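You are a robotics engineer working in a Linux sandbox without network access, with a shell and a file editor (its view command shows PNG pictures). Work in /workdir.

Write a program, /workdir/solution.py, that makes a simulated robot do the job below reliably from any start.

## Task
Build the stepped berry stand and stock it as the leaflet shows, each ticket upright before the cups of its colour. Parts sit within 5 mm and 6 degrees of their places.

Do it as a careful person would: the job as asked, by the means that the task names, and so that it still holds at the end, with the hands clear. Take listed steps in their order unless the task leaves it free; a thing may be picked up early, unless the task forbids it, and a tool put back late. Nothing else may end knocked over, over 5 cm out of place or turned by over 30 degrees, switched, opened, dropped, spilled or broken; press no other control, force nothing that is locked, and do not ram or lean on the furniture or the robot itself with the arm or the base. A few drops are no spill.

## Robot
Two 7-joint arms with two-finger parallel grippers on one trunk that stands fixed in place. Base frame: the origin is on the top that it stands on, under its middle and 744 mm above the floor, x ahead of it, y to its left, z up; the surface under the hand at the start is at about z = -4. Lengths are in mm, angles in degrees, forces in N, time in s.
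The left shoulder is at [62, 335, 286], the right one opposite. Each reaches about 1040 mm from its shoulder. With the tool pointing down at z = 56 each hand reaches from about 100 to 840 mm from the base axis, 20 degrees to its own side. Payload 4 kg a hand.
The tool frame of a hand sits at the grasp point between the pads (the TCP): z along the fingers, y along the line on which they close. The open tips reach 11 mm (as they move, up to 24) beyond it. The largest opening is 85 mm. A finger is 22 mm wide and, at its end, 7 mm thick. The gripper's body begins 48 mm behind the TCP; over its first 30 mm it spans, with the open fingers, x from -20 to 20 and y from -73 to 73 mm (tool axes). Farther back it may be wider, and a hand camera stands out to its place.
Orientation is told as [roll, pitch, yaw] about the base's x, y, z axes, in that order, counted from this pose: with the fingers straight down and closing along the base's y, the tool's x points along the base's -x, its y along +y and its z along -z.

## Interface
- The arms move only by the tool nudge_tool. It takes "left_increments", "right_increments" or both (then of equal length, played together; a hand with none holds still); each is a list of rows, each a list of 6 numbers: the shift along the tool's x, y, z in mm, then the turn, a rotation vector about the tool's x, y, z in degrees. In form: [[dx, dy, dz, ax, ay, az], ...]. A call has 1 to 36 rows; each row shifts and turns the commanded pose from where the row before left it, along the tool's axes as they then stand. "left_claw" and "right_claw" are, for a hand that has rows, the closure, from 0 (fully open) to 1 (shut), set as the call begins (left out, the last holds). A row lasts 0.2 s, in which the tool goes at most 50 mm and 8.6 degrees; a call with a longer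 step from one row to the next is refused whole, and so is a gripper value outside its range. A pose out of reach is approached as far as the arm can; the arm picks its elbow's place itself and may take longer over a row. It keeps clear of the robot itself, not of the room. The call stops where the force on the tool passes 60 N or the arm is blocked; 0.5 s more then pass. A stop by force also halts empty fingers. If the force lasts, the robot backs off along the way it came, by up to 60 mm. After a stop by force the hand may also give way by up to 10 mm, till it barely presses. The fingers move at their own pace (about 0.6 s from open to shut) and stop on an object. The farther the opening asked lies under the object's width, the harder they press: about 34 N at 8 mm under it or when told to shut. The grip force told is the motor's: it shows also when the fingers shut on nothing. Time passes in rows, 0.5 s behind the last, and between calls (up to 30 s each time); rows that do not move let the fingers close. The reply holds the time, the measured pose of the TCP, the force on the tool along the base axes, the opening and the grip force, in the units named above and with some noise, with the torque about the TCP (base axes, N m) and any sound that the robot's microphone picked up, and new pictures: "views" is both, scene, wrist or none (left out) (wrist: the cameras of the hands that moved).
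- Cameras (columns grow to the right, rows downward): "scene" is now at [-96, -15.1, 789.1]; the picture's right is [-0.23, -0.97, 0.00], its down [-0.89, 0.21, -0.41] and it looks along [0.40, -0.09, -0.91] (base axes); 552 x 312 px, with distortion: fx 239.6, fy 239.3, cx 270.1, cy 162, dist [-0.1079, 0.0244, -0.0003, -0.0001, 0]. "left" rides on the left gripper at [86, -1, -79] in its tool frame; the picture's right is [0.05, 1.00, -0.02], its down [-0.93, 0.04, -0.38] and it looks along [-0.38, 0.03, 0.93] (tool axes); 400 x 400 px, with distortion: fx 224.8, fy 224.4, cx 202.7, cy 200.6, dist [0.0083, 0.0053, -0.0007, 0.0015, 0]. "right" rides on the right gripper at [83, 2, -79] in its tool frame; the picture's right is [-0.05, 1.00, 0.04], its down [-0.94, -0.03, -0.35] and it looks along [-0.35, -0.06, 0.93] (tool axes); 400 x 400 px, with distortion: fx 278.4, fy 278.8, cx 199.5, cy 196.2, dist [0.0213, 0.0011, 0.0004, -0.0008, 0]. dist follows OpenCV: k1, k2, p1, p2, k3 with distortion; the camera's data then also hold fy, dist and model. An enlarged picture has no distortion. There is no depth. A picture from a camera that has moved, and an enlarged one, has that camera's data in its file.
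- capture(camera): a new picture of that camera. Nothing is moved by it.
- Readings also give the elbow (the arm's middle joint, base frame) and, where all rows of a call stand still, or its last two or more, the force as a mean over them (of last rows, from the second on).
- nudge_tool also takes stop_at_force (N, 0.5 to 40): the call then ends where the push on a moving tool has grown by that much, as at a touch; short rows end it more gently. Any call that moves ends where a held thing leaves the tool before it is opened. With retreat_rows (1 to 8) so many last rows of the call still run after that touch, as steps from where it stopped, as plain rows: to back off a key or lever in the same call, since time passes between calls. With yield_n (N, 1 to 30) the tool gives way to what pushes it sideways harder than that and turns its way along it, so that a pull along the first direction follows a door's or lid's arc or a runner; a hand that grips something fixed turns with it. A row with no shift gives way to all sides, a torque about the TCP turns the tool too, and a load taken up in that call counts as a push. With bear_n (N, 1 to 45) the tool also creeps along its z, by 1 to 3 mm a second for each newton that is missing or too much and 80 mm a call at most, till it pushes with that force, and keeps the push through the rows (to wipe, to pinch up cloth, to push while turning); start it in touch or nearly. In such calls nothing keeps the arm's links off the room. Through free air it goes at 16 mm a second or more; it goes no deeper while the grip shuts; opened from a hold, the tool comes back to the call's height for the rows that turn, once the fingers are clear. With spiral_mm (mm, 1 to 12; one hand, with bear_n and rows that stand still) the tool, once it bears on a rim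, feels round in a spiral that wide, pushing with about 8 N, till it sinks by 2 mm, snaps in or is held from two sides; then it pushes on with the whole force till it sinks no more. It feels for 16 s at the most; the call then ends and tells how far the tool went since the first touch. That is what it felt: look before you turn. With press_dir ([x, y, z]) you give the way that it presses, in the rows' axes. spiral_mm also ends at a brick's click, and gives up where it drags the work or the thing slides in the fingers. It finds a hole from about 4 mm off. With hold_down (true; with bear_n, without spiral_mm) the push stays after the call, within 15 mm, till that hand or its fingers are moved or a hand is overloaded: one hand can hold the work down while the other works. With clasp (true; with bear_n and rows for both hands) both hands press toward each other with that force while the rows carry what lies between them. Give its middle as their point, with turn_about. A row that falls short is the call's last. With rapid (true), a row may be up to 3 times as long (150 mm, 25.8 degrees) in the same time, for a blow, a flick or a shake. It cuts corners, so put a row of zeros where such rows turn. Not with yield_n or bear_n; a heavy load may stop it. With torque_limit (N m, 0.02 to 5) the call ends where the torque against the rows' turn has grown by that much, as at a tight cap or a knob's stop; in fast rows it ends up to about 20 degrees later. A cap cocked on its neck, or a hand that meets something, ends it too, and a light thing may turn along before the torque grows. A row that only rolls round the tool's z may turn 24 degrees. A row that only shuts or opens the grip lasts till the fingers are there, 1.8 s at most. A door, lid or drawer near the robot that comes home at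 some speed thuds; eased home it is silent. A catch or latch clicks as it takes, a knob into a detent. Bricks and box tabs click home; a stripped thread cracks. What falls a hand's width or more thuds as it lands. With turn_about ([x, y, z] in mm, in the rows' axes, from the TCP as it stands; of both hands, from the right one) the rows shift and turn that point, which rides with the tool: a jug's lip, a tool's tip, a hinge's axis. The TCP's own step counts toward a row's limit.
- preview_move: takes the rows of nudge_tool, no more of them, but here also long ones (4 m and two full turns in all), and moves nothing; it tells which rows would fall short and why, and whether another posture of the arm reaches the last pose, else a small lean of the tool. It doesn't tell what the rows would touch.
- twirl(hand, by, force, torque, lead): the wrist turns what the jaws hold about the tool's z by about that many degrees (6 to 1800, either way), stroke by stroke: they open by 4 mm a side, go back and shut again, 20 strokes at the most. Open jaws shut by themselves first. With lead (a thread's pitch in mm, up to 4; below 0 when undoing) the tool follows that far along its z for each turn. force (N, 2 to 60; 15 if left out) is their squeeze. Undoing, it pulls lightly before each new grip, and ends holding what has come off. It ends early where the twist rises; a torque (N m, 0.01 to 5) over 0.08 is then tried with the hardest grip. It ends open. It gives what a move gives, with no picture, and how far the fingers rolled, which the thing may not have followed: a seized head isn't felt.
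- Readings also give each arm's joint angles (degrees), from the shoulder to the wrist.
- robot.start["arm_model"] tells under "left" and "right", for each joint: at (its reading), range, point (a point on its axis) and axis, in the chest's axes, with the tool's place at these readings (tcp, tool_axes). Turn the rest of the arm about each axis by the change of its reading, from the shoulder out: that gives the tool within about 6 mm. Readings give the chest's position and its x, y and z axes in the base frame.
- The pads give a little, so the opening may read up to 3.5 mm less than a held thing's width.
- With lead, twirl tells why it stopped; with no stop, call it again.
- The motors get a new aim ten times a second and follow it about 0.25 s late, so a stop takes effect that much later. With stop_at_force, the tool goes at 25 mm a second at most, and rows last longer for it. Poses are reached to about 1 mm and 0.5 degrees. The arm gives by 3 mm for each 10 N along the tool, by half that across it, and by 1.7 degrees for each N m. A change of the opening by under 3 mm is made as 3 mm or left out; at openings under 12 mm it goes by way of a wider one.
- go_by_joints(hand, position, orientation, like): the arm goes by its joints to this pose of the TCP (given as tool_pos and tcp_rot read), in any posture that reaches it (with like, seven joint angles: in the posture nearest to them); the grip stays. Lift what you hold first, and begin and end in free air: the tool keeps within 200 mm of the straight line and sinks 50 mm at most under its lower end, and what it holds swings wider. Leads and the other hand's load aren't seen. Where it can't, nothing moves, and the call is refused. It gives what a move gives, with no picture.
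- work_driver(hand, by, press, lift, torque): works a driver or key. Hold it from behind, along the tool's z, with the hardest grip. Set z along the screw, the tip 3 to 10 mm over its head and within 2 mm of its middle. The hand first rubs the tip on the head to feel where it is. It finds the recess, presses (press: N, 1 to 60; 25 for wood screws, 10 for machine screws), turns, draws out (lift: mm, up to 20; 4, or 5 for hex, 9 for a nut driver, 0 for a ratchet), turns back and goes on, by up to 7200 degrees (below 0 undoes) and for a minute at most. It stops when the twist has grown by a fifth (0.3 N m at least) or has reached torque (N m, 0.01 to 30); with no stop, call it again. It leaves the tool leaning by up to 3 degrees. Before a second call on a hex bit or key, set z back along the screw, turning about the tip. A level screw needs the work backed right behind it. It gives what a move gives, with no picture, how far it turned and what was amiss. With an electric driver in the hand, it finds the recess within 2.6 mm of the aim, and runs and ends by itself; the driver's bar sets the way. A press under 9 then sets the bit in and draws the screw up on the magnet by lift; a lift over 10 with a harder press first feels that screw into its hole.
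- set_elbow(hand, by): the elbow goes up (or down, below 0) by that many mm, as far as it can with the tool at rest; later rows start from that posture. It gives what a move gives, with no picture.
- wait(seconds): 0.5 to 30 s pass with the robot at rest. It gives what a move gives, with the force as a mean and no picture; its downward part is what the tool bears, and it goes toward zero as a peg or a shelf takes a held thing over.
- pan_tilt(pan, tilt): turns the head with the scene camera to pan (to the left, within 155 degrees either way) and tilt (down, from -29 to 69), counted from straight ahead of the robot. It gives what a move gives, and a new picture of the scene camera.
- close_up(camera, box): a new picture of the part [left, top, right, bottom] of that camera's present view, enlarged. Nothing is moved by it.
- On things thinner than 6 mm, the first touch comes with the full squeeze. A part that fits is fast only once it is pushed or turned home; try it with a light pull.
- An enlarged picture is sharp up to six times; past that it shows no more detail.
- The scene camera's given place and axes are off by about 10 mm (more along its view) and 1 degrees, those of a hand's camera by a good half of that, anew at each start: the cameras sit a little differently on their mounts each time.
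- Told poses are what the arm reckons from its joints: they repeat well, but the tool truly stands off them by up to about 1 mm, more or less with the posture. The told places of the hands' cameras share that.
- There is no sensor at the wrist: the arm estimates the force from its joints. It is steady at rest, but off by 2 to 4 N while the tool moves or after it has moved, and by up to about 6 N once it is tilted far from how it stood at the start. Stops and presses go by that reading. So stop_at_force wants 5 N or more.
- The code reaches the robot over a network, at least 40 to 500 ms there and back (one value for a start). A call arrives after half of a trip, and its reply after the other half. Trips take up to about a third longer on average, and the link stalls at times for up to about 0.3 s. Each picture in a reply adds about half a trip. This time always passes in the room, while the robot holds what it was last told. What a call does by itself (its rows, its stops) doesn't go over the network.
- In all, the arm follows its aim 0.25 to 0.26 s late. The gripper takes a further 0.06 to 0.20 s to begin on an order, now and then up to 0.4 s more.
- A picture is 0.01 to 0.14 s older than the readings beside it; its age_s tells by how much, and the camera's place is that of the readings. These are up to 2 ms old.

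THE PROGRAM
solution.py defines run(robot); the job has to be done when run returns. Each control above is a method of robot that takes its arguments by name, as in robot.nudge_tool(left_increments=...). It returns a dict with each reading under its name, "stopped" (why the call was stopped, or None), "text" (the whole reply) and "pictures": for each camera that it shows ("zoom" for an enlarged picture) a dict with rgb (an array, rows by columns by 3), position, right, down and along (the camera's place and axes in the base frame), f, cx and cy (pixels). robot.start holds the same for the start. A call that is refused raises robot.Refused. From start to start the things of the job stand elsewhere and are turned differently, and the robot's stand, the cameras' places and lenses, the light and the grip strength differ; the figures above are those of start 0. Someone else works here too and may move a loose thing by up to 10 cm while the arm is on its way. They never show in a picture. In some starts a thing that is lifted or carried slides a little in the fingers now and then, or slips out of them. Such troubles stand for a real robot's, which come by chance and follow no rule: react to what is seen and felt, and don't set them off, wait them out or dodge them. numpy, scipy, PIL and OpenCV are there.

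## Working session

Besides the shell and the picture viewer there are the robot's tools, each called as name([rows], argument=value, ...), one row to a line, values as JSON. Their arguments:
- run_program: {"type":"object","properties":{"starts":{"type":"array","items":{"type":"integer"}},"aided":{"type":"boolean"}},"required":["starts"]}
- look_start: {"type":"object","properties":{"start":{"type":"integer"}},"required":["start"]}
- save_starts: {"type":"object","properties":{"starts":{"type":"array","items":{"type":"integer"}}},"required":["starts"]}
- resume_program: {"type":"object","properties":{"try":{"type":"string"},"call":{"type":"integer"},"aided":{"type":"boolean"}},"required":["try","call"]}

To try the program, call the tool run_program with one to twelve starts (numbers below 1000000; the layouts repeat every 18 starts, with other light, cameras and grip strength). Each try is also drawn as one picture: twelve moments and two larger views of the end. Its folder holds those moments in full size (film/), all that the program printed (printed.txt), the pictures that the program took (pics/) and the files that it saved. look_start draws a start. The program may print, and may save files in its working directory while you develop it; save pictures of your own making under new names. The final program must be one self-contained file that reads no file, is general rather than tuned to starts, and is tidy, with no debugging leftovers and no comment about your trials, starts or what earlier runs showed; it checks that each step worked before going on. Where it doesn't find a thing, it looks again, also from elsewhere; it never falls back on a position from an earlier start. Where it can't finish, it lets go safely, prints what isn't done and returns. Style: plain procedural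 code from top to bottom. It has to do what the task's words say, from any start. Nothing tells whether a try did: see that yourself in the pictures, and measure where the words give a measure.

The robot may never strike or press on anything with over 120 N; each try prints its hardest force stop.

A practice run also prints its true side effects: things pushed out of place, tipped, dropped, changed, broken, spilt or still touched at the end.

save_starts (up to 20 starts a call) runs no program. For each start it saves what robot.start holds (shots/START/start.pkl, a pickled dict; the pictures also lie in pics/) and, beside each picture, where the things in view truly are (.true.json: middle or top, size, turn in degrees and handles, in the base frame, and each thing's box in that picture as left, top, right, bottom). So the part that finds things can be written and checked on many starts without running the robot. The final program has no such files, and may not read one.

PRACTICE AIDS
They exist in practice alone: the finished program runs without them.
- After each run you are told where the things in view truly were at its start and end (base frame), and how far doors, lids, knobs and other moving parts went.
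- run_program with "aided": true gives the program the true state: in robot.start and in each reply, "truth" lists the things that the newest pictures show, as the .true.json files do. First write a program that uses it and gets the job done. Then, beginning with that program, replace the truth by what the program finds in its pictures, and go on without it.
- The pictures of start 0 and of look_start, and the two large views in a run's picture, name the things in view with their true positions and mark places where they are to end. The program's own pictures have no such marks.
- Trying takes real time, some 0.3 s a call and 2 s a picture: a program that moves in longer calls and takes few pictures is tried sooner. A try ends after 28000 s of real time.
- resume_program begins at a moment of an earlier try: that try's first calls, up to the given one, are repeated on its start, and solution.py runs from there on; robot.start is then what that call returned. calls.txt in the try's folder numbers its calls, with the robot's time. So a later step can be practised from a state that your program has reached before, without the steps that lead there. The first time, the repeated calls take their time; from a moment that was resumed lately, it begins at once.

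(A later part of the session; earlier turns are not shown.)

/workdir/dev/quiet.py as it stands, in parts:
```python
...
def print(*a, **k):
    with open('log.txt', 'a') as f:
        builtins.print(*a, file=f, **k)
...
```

run_program(starts=[1000,1001,1002,1003,1004,1005,1006,1007,1008,1009,1010,1011])

```text
start 1000: the program ran to its end; ended at 1662 s after 1036 calls; force stops 0; side effects: none; picture: runs/064_start1000/film.png
truly, at the start (base frame, mm): grooved plinth middle [374.0, -105.0, 16.0], turned -78.0 degrees; stepped side middle [456.0, 248.0, 64.0], turned 101.0 degrees; stepped side middle [507.0, 258.0, 64.0], turned 101.0 degrees; cup tread middle [115.0, 92.0, 5.0], turned 121.0 degrees; cup tread middle [234.0, 224.0, 5.0], turned -82.0 degrees; cup tread middle [367.0, 239.0, 5.0], turned -68.0 degrees; cranberry cup middle [451.0, -568.0, 33.0], turned -15.0 degrees; cranberry cup middle [518.0, -462.0, 33.0], turned 169.0 degrees; cranberry cup middle [606.0, -226.0, 33.0], turned 162.0 degrees; cranberry ticket middle [589.0, -382.0, 23.0], turned -79.0 degrees; blueberry cup middle [195.0, -328.0, 33.0], turned 38.0 degrees; blueberry cup middle [171.0, -253.0, 33.0], turned 73.0 degrees; blueberry cup middle [350.0, -455.0, 33.0], turned -50.0 degrees; blueberry ticket middle [574.0, -308.0, 23.0], turned 101.0 degrees; gooseberry cup middle [370.0, -334.0, 33.0], turned 168.0 degrees; gooseberry cup middle [481.0, -286.0, 33.0], turned 135.0 degrees
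truly, at the end (base frame, mm): grooved plinth middle [374.0, -105.0, 16.0], turned -78.0 degrees; stepped side middle [412.0, -228.0, 64.0], turned 12.0 degrees; stepped side middle [359.0, 22.0, 64.0], turned 12.0 degrees; cup tread middle [453.0, -88.0, 114.0], turned 102.0 degrees; cup tread middle [319.0, -117.0, 48.0], turned -78.0 degrees; cup tread middle [386.0, -102.0, 81.0], turned -78.0 degrees; cranberry cup middle [371.0, -28.0, 112.0], turned -5.0 degrees; cranberry cup middle [436.0, -13.0, 145.0], turned -108.0 degrees; cranberry cup middle [303.0, -42.0, 79.0], turned -147.0 degrees; cranberry ticket middle [247.0, -53.0, 42.0], turned -78.0 degrees; blueberry cup middle [453.0, -88.0, 145.0], turned -81.0 degrees; blueberry cup middle [387.0, -102.0, 112.0], turned -113.0 degrees; blueberry cup middle [320.0, -116.0, 79.0], turned -30.0 degrees; blueberry ticket middle [265.0, -129.0, 42.0], turned 102.0 degrees; gooseberry cup middle [402.0, -177.0, 112.0], turned -84.0 degrees; gooseberry cup middle [468.0, -163.0, 145.0], turned 147.0 degrees
Trying again: stopped (right hand): the held thing left the tool; the commanded pose is now the measured one.
On raising the right hand: the tread slipped out.
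Trying again: the red cup is not where it was.
Trying again: the green ticket slipped out.
The stand is built and stocked.

start 1001: the program ran to its end; ended at 1438 s after 1063 calls; force stops 0; side effects: none; picture: runs/064_start1001/film.png
truly, at the start (base frame, mm): grooved plinth middle [374.0, 53.0, 16.0], turned -93.0 degrees; stepped side middle [582.0, 306.0, 60.0], turned 59.0 degrees; stepped side middle [623.0, 281.0, 60.0], turned 59.0 degrees; cup tread middle [236.0, 362.0, 6.0], turned -109.0 degrees; cup tread middle [388.0, 347.0, 6.0], turned -100.0 degrees; cup tread middle [482.0, 354.0, 6.0], turned -98.0 degrees; cranberry cup middle [183.0, 77.0, 31.0], turned -113.0 degrees; cranberry cup middle [506.0, -227.0, 31.0], turned -33.0 degrees; cranberry cup middle [186.0, -325.0, 31.0], turned -126.0 degrees; cranberry ticket middle [430.0, -301.0, 23.0], turned -100.0 degrees; blueberry cup middle [267.0, -184.0, 31.0], turned -115.0 degrees; blueberry cup middle [560.0, -334.0, 31.0], turned 47.0 degrees; blueberry ticket middle [417.0, -372.0, 23.0], turned 80.0 degrees; gooseberry cup middle [128.0, -223.0, 31.0], turned 66.0 degrees; gooseberry cup middle [525.0, -67.0, 31.0], turned 157.0 degrees; gooseberry cup middle [260.0, -442.0, 31.0], turned -28.0 degrees
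truly, at the end (base frame, mm): grooved plinth middle [374.0, 52.0, 16.0], turned -93.0 degrees; stepped side middle [379.0, -68.0, 60.0], turned -3.0 degrees; stepped side middle [392.0, 171.0, 60.0], turned -3.0 degrees; cup tread middle [450.0, 48.0, 107.0], turned -93.0 degrees; cup tread middle [386.0, 51.0, 76.0], turned -93.0 degrees; cup tread middle [322.0, 55.0, 46.0], turned 87.0 degrees; cranberry cup middle [391.0, 123.0, 106.0], turned -155.0 degrees; cranberry cup middle [326.0, 127.0, 75.0], turned -70.0 degrees; cranberry cup middle [454.0, 119.0, 137.0], turned -155.0 degrees; cranberry ticket middle [272.0, 129.0, 40.0], turned 87.0 degrees; blueberry cup middle [321.0, 56.0, 75.0], turned 111.0 degrees; blueberry cup middle [385.0, 53.0, 106.0], turned 30.0 degrees; blueberry cup middle [449.0, 48.0, 137.0], turned 4.0 degrees; blueberry ticket middle [269.0, 59.0, 40.0], turned -93.0 degrees; gooseberry cup middle [317.0, -15.0, 75.0], turned -103.0 degrees; gooseberry cup middle [445.0, -24.0, 137.0], turned 33.0 degrees
Trying again: the green ticket slipped out.
The stand is built and stocked.

start 1002: the program ran to its end; ended at 1563 s after 977 calls; force stops 0; side effects: none; picture: runs/064_start1002/film.png
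truly, at the start (base frame, mm): grooved plinth middle [335.0, 50.0, 10.0], turned -105.0 degrees; stepped side middle [551.0, 316.0, 56.0], turned 84.0 degrees; stepped side middle [600.0, 311.0, 56.0], turned 84.0 degrees; cup tread middle [177.0, 515.0, 0.0], turned -128.0 degrees; cup tread middle [379.0, 365.0, 0.0], turned -93.0 degrees; cup tread middle [483.0, 355.0, 0.0], turned -102.0 degrees; cranberry cup middle [333.0, -142.0, 26.0], turned -136.0 degrees; cranberry cup middle [258.0, -155.0, 26.0], turned -162.0 degrees; cranberry cup middle [309.0, -238.0, 26.0], turned -119.0 degrees; cranberry ticket middle [405.0, -269.0, 17.0], turned -102.0 degrees; blueberry cup middle [287.0, -390.0, 26.0], turned 159.0 degrees; blueberry cup middle [484.0, -136.0, 26.0], turned 129.0 degrees; blueberry cup middle [517.0, -69.0, 26.0], turned -51.0 degrees; blueberry ticket middle [389.0, -341.0, 17.0], turned 78.0 degrees; gooseberry cup middle [169.0, -248.0, 26.0], turned -176.0 degrees; gooseberry cup middle [105.0, -21.0, 26.0], turned 151.0 degrees
truly, at the end (base frame, mm): grooved plinth middle [335.0, 50.0, 10.0], turned -105.0 degrees; stepped side middle [315.0, -72.0, 56.0], turned -15.0 degrees; stepped side middle [377.0, 166.0, 56.0], turned -15.0 degrees; cup tread middle [345.0, 47.0, 72.0], turned 75.0 degrees; cup tread middle [282.0, 64.0, 41.0], turned -104.0 degrees; cup tread middle [409.0, 31.0, 104.0], turned -104.0 degrees; cranberry cup middle [363.0, 118.0, 103.0], turned -59.0 degrees; cranberry cup middle [301.0, 135.0, 71.0], turned -152.0 degrees; cranberry cup middle [427.0, 102.0, 134.0], turned -162.0 degrees; cranberry ticket middle [249.0, 148.0, 35.0], turned 75.0 degrees; blueberry cup middle [409.0, 32.0, 134.0],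 turned -115.0 degrees; blueberry cup middle [283.0, 64.0, 71.0], turned -75.0 degrees; blueberry cup middle [344.0, 48.0, 103.0], turned 93.0 degrees; blueberry ticket middle [231.0, 79.0, 35.0], turned -104.0 degrees; gooseberry cup middle [327.0, -24.0, 103.0], turned 41.0 degrees; gooseberry cup middle [264.0, -7.0, 71.0], turned 11.0 degrees
Trying again: the blue ticket slipped out.
The stand is built and stocked.

start 1003: the program ran to its end; ended at 1532 s after 1019 calls; force stops 0; side effects: none; picture: runs/064_start1003/film.png
truly, at the start (base frame, mm): grooved plinth middle [400.0, -39.0, 11.0], turned -88.0 degrees; stepped side middle [440.0, 339.0, 55.0], turned 72.0 degrees; stepped side middle [486.0, 324.0, 55.0], turned 72.0 degrees; cup tread middle [87.0, 125.0, 1.0], turned -78.0 degrees; cup tread middle [216.0, 244.0, 1.0], turned -80.0 degrees; cup tread middle [315.0, 301.0, 1.0], turned -83.0 degrees; cranberry cup middle [283.0, -502.0, 26.0], turned 87.0 degrees; cranberry cup middle [636.0, -374.0, 26.0], turned 28.0 degrees; cranberry cup middle [118.0, -199.0, 26.0], turned -89.0 degrees; cranberry ticket middle [493.0, -316.0, 17.0], turned -90.0 degrees; blueberry cup middle [596.0, -258.0, 26.0], turned -68.0 degrees; blueberry cup middle [197.0, -109.0, 26.0], turned 110.0 degrees; blueberry cup middle [414.0, -437.0, 26.0], turned 80.0 degrees; blueberry ticket middle [493.0, -245.0, 17.0], turned -90.0 degrees; gooseberry cup middle [340.0, -253.0, 26.0], turned 63.0 degrees; gooseberry cup middle [345.0, -407.0, 26.0], turned 144.0 degrees
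truly, at the end (base frame, mm): grooved plinth middle [400.0, -39.0, 11.0], turned -88.0 degrees; stepped side middle [414.0, -159.0, 55.0], turned 2.0 degrees; stepped side middle [407.0, 81.0, 55.0], turned 2.0 degrees; cup tread middle [410.0, -38.0, 71.0], turned -88.0 degrees; cup tread middle [474.0, -37.0, 102.0], turned 92.0 degrees; cup tread middle [347.0, -41.0, 40.0], turned -88.0 degrees; cranberry cup middle [345.0, 32.0, 70.0], turned 98.0 degrees; cranberry cup middle [409.0, 33.0, 101.0], turned -18.0 degrees; cranberry cup middle [471.0, 34.0, 132.0], turned -97.0 degrees; cranberry ticket middle [293.0, 29.0, 35.0], turned 92.0 degrees; blueberry cup middle [409.0, -39.0, 101.0], turned 5.0 degrees; blueberry cup middle [348.0, -40.0, 70.0], turned 4.0 degrees; blueberry cup middle [475.0, -35.0, 132.0], turned 174.0 degrees; blueberry ticket middle [296.0, -43.0, 35.0], turned 92.0 degrees; gooseberry cup middle [476.0, -107.0, 132.0], turned 86.0 degrees; gooseberry cup middle [349.0, -112.0, 70.0], turned -105.0 degrees
The stand is built and stocked.

start 1004: the program ran to its end; ended at 1401 s after 901 calls; force stops 0; side effects: none; picture: runs/064_start1004/film.png
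truly, at the start (base frame, mm): grooved plinth middle [227.0, 125.0, 17.0], turned -5.0 degrees; stepped side middle [559.0, 425.0, 62.0], turned 76.0 degrees; stepped side middle [607.0, 413.0, 62.0], turned 76.0 degrees; cup tread middle [141.0, 432.0, 6.0], turned 2.0 degrees; cup tread middle [340.0, 444.0, 6.0], turned -98.0 degrees; cup tread middle [435.0, 375.0, 6.0], turned -105.0 degrees; cranberry cup middle [506.0, -23.0, 32.0], turned -2.0 degrees; cranberry cup middle [319.0, -313.0, 32.0], turned 157.0 degrees; cranberry cup middle [175.0, -92.0, 32.0], turned 164.0 degrees; cranberry ticket middle [427.0, -235.0, 23.0], turned -96.0 degrees; blueberry cup middle [410.0, 116.0, 32.0], turned 100.0 degrees; blueberry cup middle [184.0, -386.0, 32.0], turned -71.0 degrees; blueberry cup middle [416.0, -51.0, 32.0], turned 146.0 degrees; blueberry ticket middle [435.0, -163.0, 23.0], turned 84.0 degrees; gooseberry cup middle [261.0, -132.0, 32.0], turned 6.0 degrees; gooseberry cup middle [399.0, -423.0, 32.0], turned -131.0 degrees
truly, at the end (base frame, mm): grooved plinth middle [228.0, 125.0, 17.0], turned -5.0 degrees; stepped side middle [350.0, 126.0, 62.0], turned 85.0 degrees; stepped side middle [107.0, 146.0, 62.0], turned 86.0 degrees; cup tread middle [234.0, 200.0, 109.0], turned -5.0 degrees; cup tread middle [228.0, 136.0, 78.0], turned 175.0 degrees; cup tread middle [223.0, 72.0, 47.0], turned 175.0 degrees; cranberry cup middle [157.0, 142.0, 108.0], turned 21.0 degrees; cranberry cup middle [162.0, 206.0, 139.0], turned -180.0 degrees; cranberry cup middle [150.0, 78.0, 77.0], turned 131.0 degrees; cranberry ticket middle [147.0, 25.0, 41.0], turned -5.0 degrees; blueberry cup middle [228.0, 136.0, 108.0], turned 38.0 degrees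; blueberry cup middle [234.0, 199.0, 139.0], turned -138.0 degrees; blueberry cup middle [223.0, 71.0, 77.0], turned 38.0 degrees; blueberry ticket middle [218.0, 19.0, 41.0], turned 175.0 degrees; gooseberry cup middle [306.0, 194.0, 139.0], turned -33.0 degrees; gooseberry cup middle [300.0, 130.0, 108.0], turned 61.0 degrees
Trying again: the green cup is not where it was.
The stand is built and stocked.

start 1005: the program ran to its end; ended at 1755 s after 1203 calls; force stops 0; side effects: none; picture: runs/064_start1005/film.png
truly, at the start (base frame, mm): grooved plinth middle [346.0, -192.0, 13.0], turned -89.0 degrees; stepped side middle [474.0, 135.0, 62.0], turned 92.0 degrees; stepped side middle [528.0, 137.0, 62.0], turned 92.0 degrees; cup tread middle [146.0, -17.0, 1.0], turned -108.0 degrees; cup tread middle [305.0, 157.0, 1.0], turned -89.0 degrees; cup tread middle [402.0, 154.0, 1.0], turned 90.0 degrees; cranberry cup middle [655.0, -604.0, 30.0], turned 153.0 degrees; cranberry cup middle [142.0, -213.0, 30.0], turned 13.0 degrees; cranberry cup middle [355.0, -397.0, 30.0], turned -104.0 degrees; cranberry ticket middle [476.0, -503.0, 20.0], turned -90.0 degrees; blueberry cup middle [345.0, -668.0, 30.0], turned -108.0 degrees; blueberry cup middle [254.0, -447.0, 30.0], turned 9.0 degrees; blueberry ticket middle [476.0, -423.0, 20.0], turned 90.0 degrees; gooseberry cup middle [156.0, -641.0, 30.0], turned 27.0 degrees; gooseberry cup middle [550.0, -336.0, 30.0], turned -43.0 degrees; gooseberry cup middle [324.0, -522.0, 30.0], turned -164.0 degrees
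truly, at the end (base frame, mm): grooved plinth middle [346.0, -192.0, 13.0], turned -89.0 degrees; stepped side middle [360.0, -326.0, 62.0], turned 1.0 degrees; stepped side middle [356.0, -58.0, 62.0], turned 1.0 degrees; cup tread middle [358.0, -192.0, 80.0], turned -89.0 degrees; cup tread middle [287.0, -193.0, 46.0], turned -89.0 degrees; cup tread middle [429.0, -190.0, 115.0], turned 91.0 degrees; cranberry cup middle [285.0, -113.0, 79.0], turned -17.0 degrees; cranberry cup middle [427.0, -112.0, 148.0], turned 23.0 degrees; cranberry cup middle [358.0, -111.0, 113.0], turned -31.0 degrees; cranberry ticket middle [228.0, -114.0, 40.0], turned -90.0 degrees; blueberry cup middle [430.0, -190.0, 148.0], turned 108.0 degrees; blueberry cup middle [359.0, -193.0, 113.0], turned -122.0 degrees; blueberry cup middle [286.0, -193.0, 79.0], turned 64.0 degrees; blueberry ticket middle [227.0, -194.0, 40.0], turned -89.0 degrees; gooseberry cup middle [431.0, -272.0, 148.0], turned 21.0 degrees; gooseberry cup middle [288.0, -272.0, 79.0], turned 33.0 degrees
The stand is built and stocked.

start 1006: the program ran to its end; ended at 1539 s after 1089 calls; force stops 0; side effects: none; picture: runs/064_start1006/film.png
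truly, at the start (base frame, mm): grooved plinth middle [370.0, -90.0, 14.0], turned -98.0 degrees; stepped side middle [480.0, 193.0, 58.0], turned 73.0 degrees; stepped side middle [526.0, 179.0, 58.0], turned 73.0 degrees; cup tread middle [166.0, 105.0, 3.0], turned -83.0 degrees; cup tread middle [248.0, 241.0, 3.0], turned -95.0 degrees; cup tread middle [345.0, 262.0, 3.0], turned -94.0 degrees; cranberry cup middle [639.0, -342.0, 29.0], turned -46.0 degrees; cranberry cup middle [370.0, -373.0, 29.0], turned 46.0 degrees; cranberry cup middle [125.0, -71.0, 29.0], turned 34.0 degrees; cranberry ticket middle [471.0, -375.0, 20.0], turned -89.0 degrees; blueberry cup middle [243.0, -541.0, 29.0], turned 126.0 degrees; blueberry cup middle [605.0, -419.0, 29.0], turned 111.0 degrees; blueberry cup middle [269.0, -303.0, 29.0], turned 172.0 degrees; blueberry ticket middle [472.0, -446.0, 20.0], turned -89.0 degrees; gooseberry cup middle [181.0, -295.0, 29.0], turned -164.0 degrees; gooseberry cup middle [250.0, -426.0, 29.0], turned -126.0 degrees
truly, at the end (base frame, mm): grooved plinth middle [370.0, -91.0, 14.0], turned -98.0 degrees; stepped side middle [397.0, 26.0, 58.0], turned -8.0 degrees; stepped side middle [364.0, -210.0, 58.0], turned -8.0 degrees; cup tread middle [444.0, -101.0, 104.0], turned -98.0 degrees; cup tread middle [380.0, -92.0, 74.0], turned -98.0 degrees; cup tread middle [318.0, -83.0, 43.0], turned -98.0 degrees; cranberry cup middle [454.0, -31.0, 134.0], turned 57.0 degrees; cranberry cup middle [327.0, -13.0, 72.0], turned 56.0 degrees; cranberry cup middle [391.0, -22.0, 103.0], turned 5.0 degrees; cranberry ticket middle [277.0, -5.0, 37.0], turned -98.0 degrees; blueberry cup middle [382.0, -92.0, 103.0], turned 107.0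 degrees; blueberry cup middle [444.0, -101.0, 134.0], turned 117.0 degrees; blueberry cup middle [316.0, -84.0, 72.0], turned -5.0 degrees; blueberry ticket middle [267.0, -77.0, 38.0], turned -98.0 degrees; gooseberry cup middle [307.0, -154.0, 72.0], turned 39.0 degrees; gooseberry cup middle [371.0, -162.0, 103.0], turned -13.0 degrees
Trying again: the blue cup is not where it was.
The stand is built and stocked.

start 1007: the program ran to its end; ended at 1828 s after 1011 calls; force stops 0; side effects: none; picture: runs/064_start1007/film.png
truly, at the start (base frame, mm): grooved plinth middle [403.0, 43.0, 15.0], turned 174.0 degrees; stepped side middle [564.0, 348.0, 64.0], turned 91.0 degrees; stepped side middle [617.0, 349.0, 64.0], turned 91.0 degrees; cup tread middle [179.0, 373.0, 4.0], turned -96.0 degrees; cup tread middle [394.0, 390.0, 4.0], turned -107.0 degrees; cup tread middle [476.0, 358.0, 4.0], turned -102.0 degrees; cranberry cup middle [191.0, -391.0, 32.0], turned -169.0 degrees; cranberry cup middle [561.0, -329.0, 32.0], turned 24.0 degrees; cranberry cup middle [395.0, -466.0, 32.0], turned -22.0 degrees; cranberry ticket middle [423.0, -255.0, 22.0], turned -102.0 degrees; blueberry cup middle [286.0, -203.0, 32.0], turned 93.0 degrees; blueberry cup middle [182.0, -246.0, 32.0], turned 153.0 degrees; blueberry cup middle [269.0, -323.0, 32.0], turned 42.0 degrees; blueberry ticket middle [439.0, -178.0, 22.0], turned 78.0 degrees; gooseberry cup middle [103.0, 128.0, 32.0], turned -44.0 degrees; gooseberry cup middle [136.0, -166.0, 32.0], turned 90.0 degrees
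truly, at the end (base frame, mm): grooved plinth middle [403.0, 43.0, 15.0], turned 174.0 degrees; stepped side middle [271.0, 45.0, 64.0], turned -96.0 degrees; stepped side middle [534.0, 19.0, 64.0], turned -96.0 degrees; cup tread middle [395.0, -37.0, 115.0], turned -6.0 degrees; cup tread middle [403.0, 33.0, 81.0], turned 174.0 degrees; cup tread middle [409.0, 102.0, 47.0], turned 174.0 degrees; cranberry cup middle [488.0, 94.0, 80.0], turned -147.0 degrees; cranberry cup middle [474.0, -45.0, 148.0], turned -42.0 degrees; cranberry cup middle [482.0, 26.0, 114.0], turned 70.0 degrees; cranberry ticket middle [494.0, 151.0, 41.0], turned -5.0 degrees; blueberry cup middle [408.0, 102.0, 80.0], turned -169.0 degrees; blueberry cup middle [396.0, -36.0, 148.0], turned 170.0 degrees; blueberry cup middle [402.0, 32.0, 114.0], turned 60.0 degrees; blueberry ticket middle [415.0, 159.0, 41.0], turned -6.0 degrees; gooseberry cup middle [324.0, 40.0, 114.0], turned 37.0 degrees; gooseberry cup middle [316.0, -31.0, 148.0], turned 93.0 degrees
One view is left out: there is no clear way for the right arm.
Trying again: the red cup is not where it was.
Trying again: the green ticket slipped out.
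The stand is built and stocked.

start 1008: the program ran to its end; ended at 1790 s after 971 calls; force stops 0; side effects: none; picture: runs/064_start1008/film.png
truly, at the start (base frame, mm): grooved plinth middle [284.0, -54.0, 13.0], turned 79.0 degrees; stepped side middle [573.0, 243.0, 60.0], turned 91.0 degrees; stepped side middle [623.0, 244.0, 60.0], turned 91.0 degrees; cup tread middle [240.0, 306.0, 2.0], turned -100.0 degrees; cup tread middle [396.0, 281.0, 2.0], turned -94.0 degrees; cup tread middle [483.0, 219.0, 2.0], turned -101.0 degrees; cranberry cup middle [508.0, -92.0, 29.0], turned -59.0 degrees; cranberry cup middle [223.0, -445.0, 29.0], turned -78.0 degrees; cranberry ticket middle [434.0, -315.0, 20.0], turned -96.0 degrees; blueberry cup middle [-14.0, -230.0, 29.0], turned 25.0 degrees; blueberry cup middle [521.0, -497.0, 29.0], turned 37.0 degrees; blueberry ticket middle [426.0, -389.0, 20.0], turned 84.0 degrees; gooseberry cup middle [355.0, -320.0, 29.0], turned 167.0 degrees; gooseberry cup middle [266.0, -332.0, 29.0], turned 93.0 degrees; gooseberry cup middle [531.0, 30.0, 29.0], turned 74.0 degrees; gooseberry ticket middle [441.0, -240.0, 20.0], turned 84.0 degrees
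truly, at the end (base frame, mm): grooved plinth middle [284.0, -54.0, 13.0], turned 79.0 degrees; stepped side middle [296.0, 72.0, 60.0], turned 169.0 degrees; stepped side middle [249.0, -176.0, 60.0], turned 169.0 degrees; cup tread middle [207.0, -39.0, 109.0], turned -101.0 degrees; cup tread middle [273.0, -52.0, 77.0], turned -101.0 degrees; cup tread middle [338.0, -65.0, 44.0], turned -101.0 degrees; cranberry cup middle [192.0, -113.0, 140.0], turned 142.0 degrees; cranberry cup middle [324.0, -139.0, 75.0], turned -83.0 degrees; cranberry cup middle [258.0, -126.0, 108.0], turned -6.0 degrees; cranberry ticket middle [380.0, -148.0, 38.0], turned -100.0 degrees; blueberry cup middle [206.0, -40.0, 140.0], turned 23.0 degrees; blueberry cup middle [272.0, -53.0, 108.0], turned -126.0 degrees; blueberry cup middle [338.0, -65.0, 75.0], turned -33.0 degrees; blueberry ticket middle [393.0, -75.0, 38.0], turned -101.0 degrees; gooseberry cup middle [352.0, 10.0, 75.0], turned -173.0 degrees; gooseberry cup middle [221.0, 34.0, 140.0], turned 2.0 degrees
The stand is built and stocked.

start 1009: the program ran to its end; ended at 1445 s after 987 calls; force stops 0; side effects: none; picture: runs/064_start1009/film.png
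truly, at the start (base frame, mm): grooved plinth middle [323.0, -140.0, 7.0], turned 13.0 degrees; stepped side middle [459.0, 112.0, 51.0], turned 94.0 degrees; stepped side middle [506.0, 116.0, 51.0], turned 94.0 degrees; cup tread middle [131.0, 145.0, -3.0], turned -84.0 degrees; cup tread middle [270.0, 125.0, -3.0], turned -66.0 degrees; cup tread middle [366.0, 202.0, -3.0], turned -78.0 degrees; cranberry cup middle [541.0, -188.0, 22.0], turned 81.0 degrees; cranberry cup middle [433.0, -444.0, 22.0], turned 171.0 degrees; cranberry cup middle [228.0, -596.0, 22.0], turned -173.0 degrees; cranberry ticket middle [536.0, -380.0, 14.0], turned -85.0 degrees; blueberry cup middle [272.0, -333.0, 22.0], turned 169.0 degrees; blueberry cup middle [320.0, -533.0, 22.0], turned -99.0 degrees; blueberry cup middle [625.0, -427.0, 22.0], turned 10.0 degrees; blueberry ticket middle [530.0, -310.0, 14.0], turned 95.0 degrees; gooseberry cup middle [442.0, -379.0, 22.0], turned -29.0 degrees; gooseberry cup middle [282.0, -401.0, 22.0], turned 88.0 degrees
truly, at the end (base frame, mm): grooved plinth middle [324.0, -140.0, 7.0], turned 13.0 degrees; stepped side middle [436.0, -105.0, 51.0], turned 103.0 degrees; stepped side middle [208.0, -155.0, 51.0], turned 103.0 degrees; cup tread middle [309.0, -69.0, 96.0], turned -168.0 degrees; cup tread middle [322.0, -130.0, 66.0], turned -168.0 degrees; cup tread middle [335.0, -191.0, 36.0], turned 13.0 degrees; cranberry cup middle [267.0, -206.0, 65.0], turned 41.0 degrees; cranberry cup middle [255.0, -145.0, 95.0], turned -36.0 degrees; cranberry cup middle [242.0, -84.0, 125.0], turned -118.0 degrees; cranberry ticket middle [279.0, -257.0, 31.0], turned -167.0 degrees; blueberry cup middle [309.0, -69.0, 125.0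], turned -122.0 degrees; blueberry cup middle [336.0, -190.0, 65.0], turned -117.0 degrees; blueberry cup middle [322.0, -131.0, 95.0], turned 29.0 degrees; blueberry ticket middle [346.0, -241.0, 31.0], turned 13.0 degrees; gooseberry cup middle [404.0, -175.0, 65.0], turned -69.0 degrees; gooseberry cup middle [389.0, -115.0, 95.0], turned 55.0 degrees
The stand is built and stocked.

start 1010: the program ran to its end; ended at 1662 s after 1116 calls; force stops 0; side effects: none; picture: runs/064_start1010/film.png
truly, at the start (base frame, mm): grooved plinth middle [351.0, -73.0, 7.0], turned -94.0 degrees; stepped side middle [538.0, 266.0, 54.0], turned 76.0 degrees; stepped side middle [587.0, 253.0, 54.0], turned 76.0 degrees; cup tread middle [192.0, 274.0, -3.0], turned -89.0 degrees; cup tread middle [292.0, 244.0, -3.0], turned -88.0 degrees; cup tread middle [423.0, 271.0, -3.0], turned -94.0 degrees; cranberry cup middle [343.0, -589.0, 23.0], turned 58.0 degrees; cranberry cup middle [516.0, -127.0, 23.0], turned 57.0 degrees; cranberry cup middle [566.0, -366.0, 23.0], turned 5.0 degrees; cranberry ticket middle [453.0, -357.0, 14.0], turned -98.0 degrees; blueberry cup middle [266.0, -439.0, 23.0], turned -133.0 degrees; blueberry cup middle [531.0, -480.0, 23.0], turned -178.0 degrees; blueberry ticket middle [442.0, -431.0, 14.0], turned 82.0 degrees; gooseberry cup middle [265.0, -323.0, 23.0], turned 143.0 degrees; gooseberry cup middle [357.0, -315.0, 23.0], turned 99.0 degrees; gooseberry cup middle [115.0, -242.0, 23.0], turned -97.0 degrees
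truly, at the end (base frame, mm): grooved plinth middle [351.0, -73.0, 7.0], turned -94.0 degrees; stepped side middle [371.0, 50.0, 54.0], turned -4.0 degrees; stepped side middle [352.0, -198.0, 54.0], turned -4.0 degrees; cup tread middle [428.0, -79.0, 102.0], turned 85.0 degrees; cup tread middle [362.0, -73.0, 70.0], turned -94.0 degrees; cup tread middle [295.0, -69.0, 38.0], turned -94.0 degrees; cranberry cup middle [368.0, 1.0, 101.0], turned 55.0 degrees; cranberry cup middle [302.0, 6.0, 69.0], turned 12.0 degrees; cranberry cup middle [435.0, -4.0, 133.0], turned 90.0 degrees; cranberry ticket middle [246.0, 10.0, 32.0], turned 86.0 degrees; blueberry cup middle [429.0, -80.0, 133.0], turned -90.0 degrees; blueberry cup middle [360.0, -74.0, 101.0], turned -18.0 degrees; blueberry cup middle [296.0, -68.0, 69.0], turned 118.0 degrees; blueberry ticket middle [241.0, -64.0, 33.0], turned 86.0 degrees; gooseberry cup middle [291.0, -143.0, 69.0], turned -30.0 degrees; gooseberry cup middle [357.0, -147.0, 101.0], turned -165.0 degrees
The stand is built and stocked.

start 1011: the program ran to its end; ended at 2304 s after 1301 calls; force stops 0; side effects: none; picture: runs/064_start1011/film.png
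truly, at the start (base frame, mm): grooved plinth middle [305.0, -252.0, 14.0], turned 178.0 degrees; stepped side middle [532.0, 79.0, 63.0], turned 77.0 degrees; stepped side middle [585.0, 67.0, 63.0], turned 77.0 degrees; cup tread middle [174.0, 109.0, 2.0], turned 84.0 degrees; cup tread middle [314.0, 65.0, 2.0], turned -95.0 degrees; cup tread middle [421.0, 105.0, 2.0], turned -92.0 degrees; cranberry cup middle [-36.0, -459.0, 31.0], turned 92.0 degrees; cranberry cup middle [312.0, -590.0, 31.0], turned -139.0 degrees; cranberry ticket middle [399.0, -539.0, 21.0], turned -98.0 degrees; blueberry cup middle [372.0, -735.0, 31.0], turned 28.0 degrees; blueberry cup middle [84.0, -595.0, 31.0], turned -106.0 degrees; blueberry cup middle [531.0, -567.0, 31.0], turned -6.0 degrees; blueberry ticket middle [410.0, -461.0, 21.0], turned 82.0 degrees; gooseberry cup middle [220.0, -526.0, 31.0], turned 14.0 degrees; gooseberry cup middle [341.0, -461.0, 31.0], turned 49.0 degrees; gooseberry cup middle [238.0, -452.0, 31.0], turned -3.0 degrees
truly, at the end (base frame, mm): grooved plinth middle [305.0, -252.0, 14.0], turned 178.0 degrees; stepped side middle [172.0, -259.0, 63.0], turned -92.0 degrees; stepped side middle [437.0, -269.0, 63.0], turned -92.0 degrees; cup tread middle [302.0, -334.0, 115.0], turned -2.0 degrees; cup tread middle [305.0, -264.0, 81.0], turned 178.0 degrees; cup tread middle [308.0, -193.0, 46.0], turned 178.0 degrees; cranberry cup middle [385.0, -267.0, 113.0], turned -111.0 degrees; cranberry cup middle [380.0, -338.0, 147.0], turned -80.0 degrees; cranberry cup middle [387.0, -196.0, 79.0], turned -45.0 degrees; cranberry ticket middle [388.0, -140.0, 40.0], turned 178.0 degrees; blueberry cup middle [309.0, -193.0, 79.0],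 turned 76.0 degrees; blueberry cup middle [303.0, -335.0, 147.0], turned -68.0 degrees; blueberry cup middle [306.0, -264.0, 113.0], turned 125.0 degrees; blueberry ticket middle [311.0, -136.0, 40.0], turned 178.0 degrees; gooseberry cup middle [228.0, -261.0, 113.0], turned 115.0 degrees; gooseberry cup middle [229.0, -191.0, 79.0], turned 125.0 degrees
Trying again: the side is not where it was.
Trying again: the side is not where it was.
Trying again: the side is not where it was.
Trying again: the tread is not where it was.
Trying again: the tread is not where it was.
Trying again: the tread is not where it was.
Trying again: the tread is not where it was.
The stand is built and stocked.
```

```bash
cd /workdir; ls runs/064_start1000 runs/064_start1000/film; cat runs/064_start1000/printed.txt | cut -c1-200; python3 -c "
import cv2;print(cv2.imread('runs/064_start1000/film.png').shape)
import glob
for f in sorted(glob.glob('runs/064_start1000/film/*.png'))[-3:]: print(f,cv2.imread(f).shape)"; ls runs/064_start1000/pics | tail -8; tail -5 runs/064_start1000/calls.txt | cut -c1-200
```

```text
runs/064_start1000:
calls.txt
film
film.png
pics
printed.txt
solution.py

runs/064_start1000/film:
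00_0s.png
01_61s.png
02_107s.png
03_156s.png
04_250s.png
05_391s.png
06_612s.png
07_798s.png
08_982s.png
09_1149s.png
10_1412s.png
11_1662s.png
Trying again: stopped (right hand): the held thing left the tool; the commanded pose is now the measured one.
On raising the right hand: the tread slipped out.
Trying again: the red cup is not where it was.
Trying again: the green ticket slipped out.
The stand is built and stocked.
(1000, 1280, 3)
runs/064_start1000/film/09_1149s.png (400, 640, 3)
runs/064_start1000/film/10_1412s.png (400, 640, 3)
runs/064_start1000/film/11_1662s.png (400, 640, 3)
989_zoom.json
989_zoom.png
990_zoom.json
990_zoom.png
992_zoom.json
992_zoom.png
996_zoom.json
996_zoom.png
1032 1654.1 s close_up
1033 1656.0 s nudge_tool
1034 1659.5 s go_by_joints
1035 1660.8 s wait
1036 1662.1 s nudge_tool
```

View /workdir/runs/064_start1000/film.png

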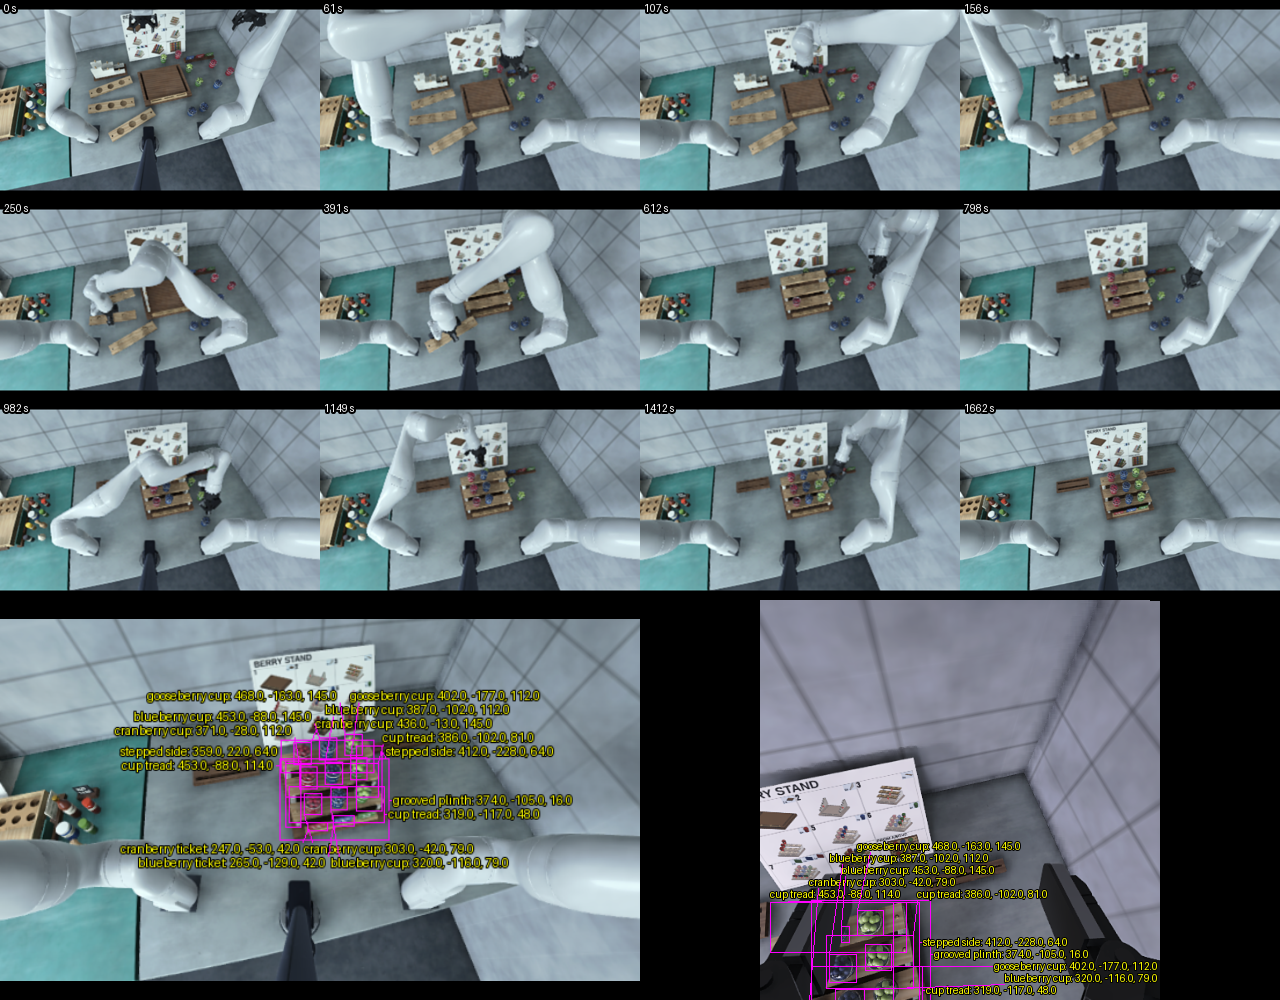

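```bash
cd /workdir; cat > dev/ends.py <<'E'
import sys,glob,cv2,os,json,numpy as np
def zs(r): return sorted(glob.glob(r+'/pics/*_zoom.png'),key=lambda f:int(os.path.basename(f).split('_')[0]))
runs=sorted(glob.glob('runs/%s_*'%sys.argv[1]))
ims=[]
for r in runs:
    for f in (zs(r)[-3],zs(r)[-2]) if len(sys.argv)<3 else [zs(r)[-int(k)] for k in sys.argv[2:]]:
        im=cv2.imread(f); im=cv2.resize(im,(330,330),interpolation=cv2.INTER_AREA); im=(255*(im/255)**0.75).astype(np.uint8)
        cv2.putText(im,r[-4:],(2,14),0,.5,(0,255,255)); ims.append(im)
while len(ims)%6: ims.append(ims[0]*0)
cv2.imwrite('pics/a.png',np.vstack([np.hstack(ims[i:i+6]) for i in range(0,len(ims),6)]))
E
python3 dev/ends.py 064
```

```text
(no output)
```

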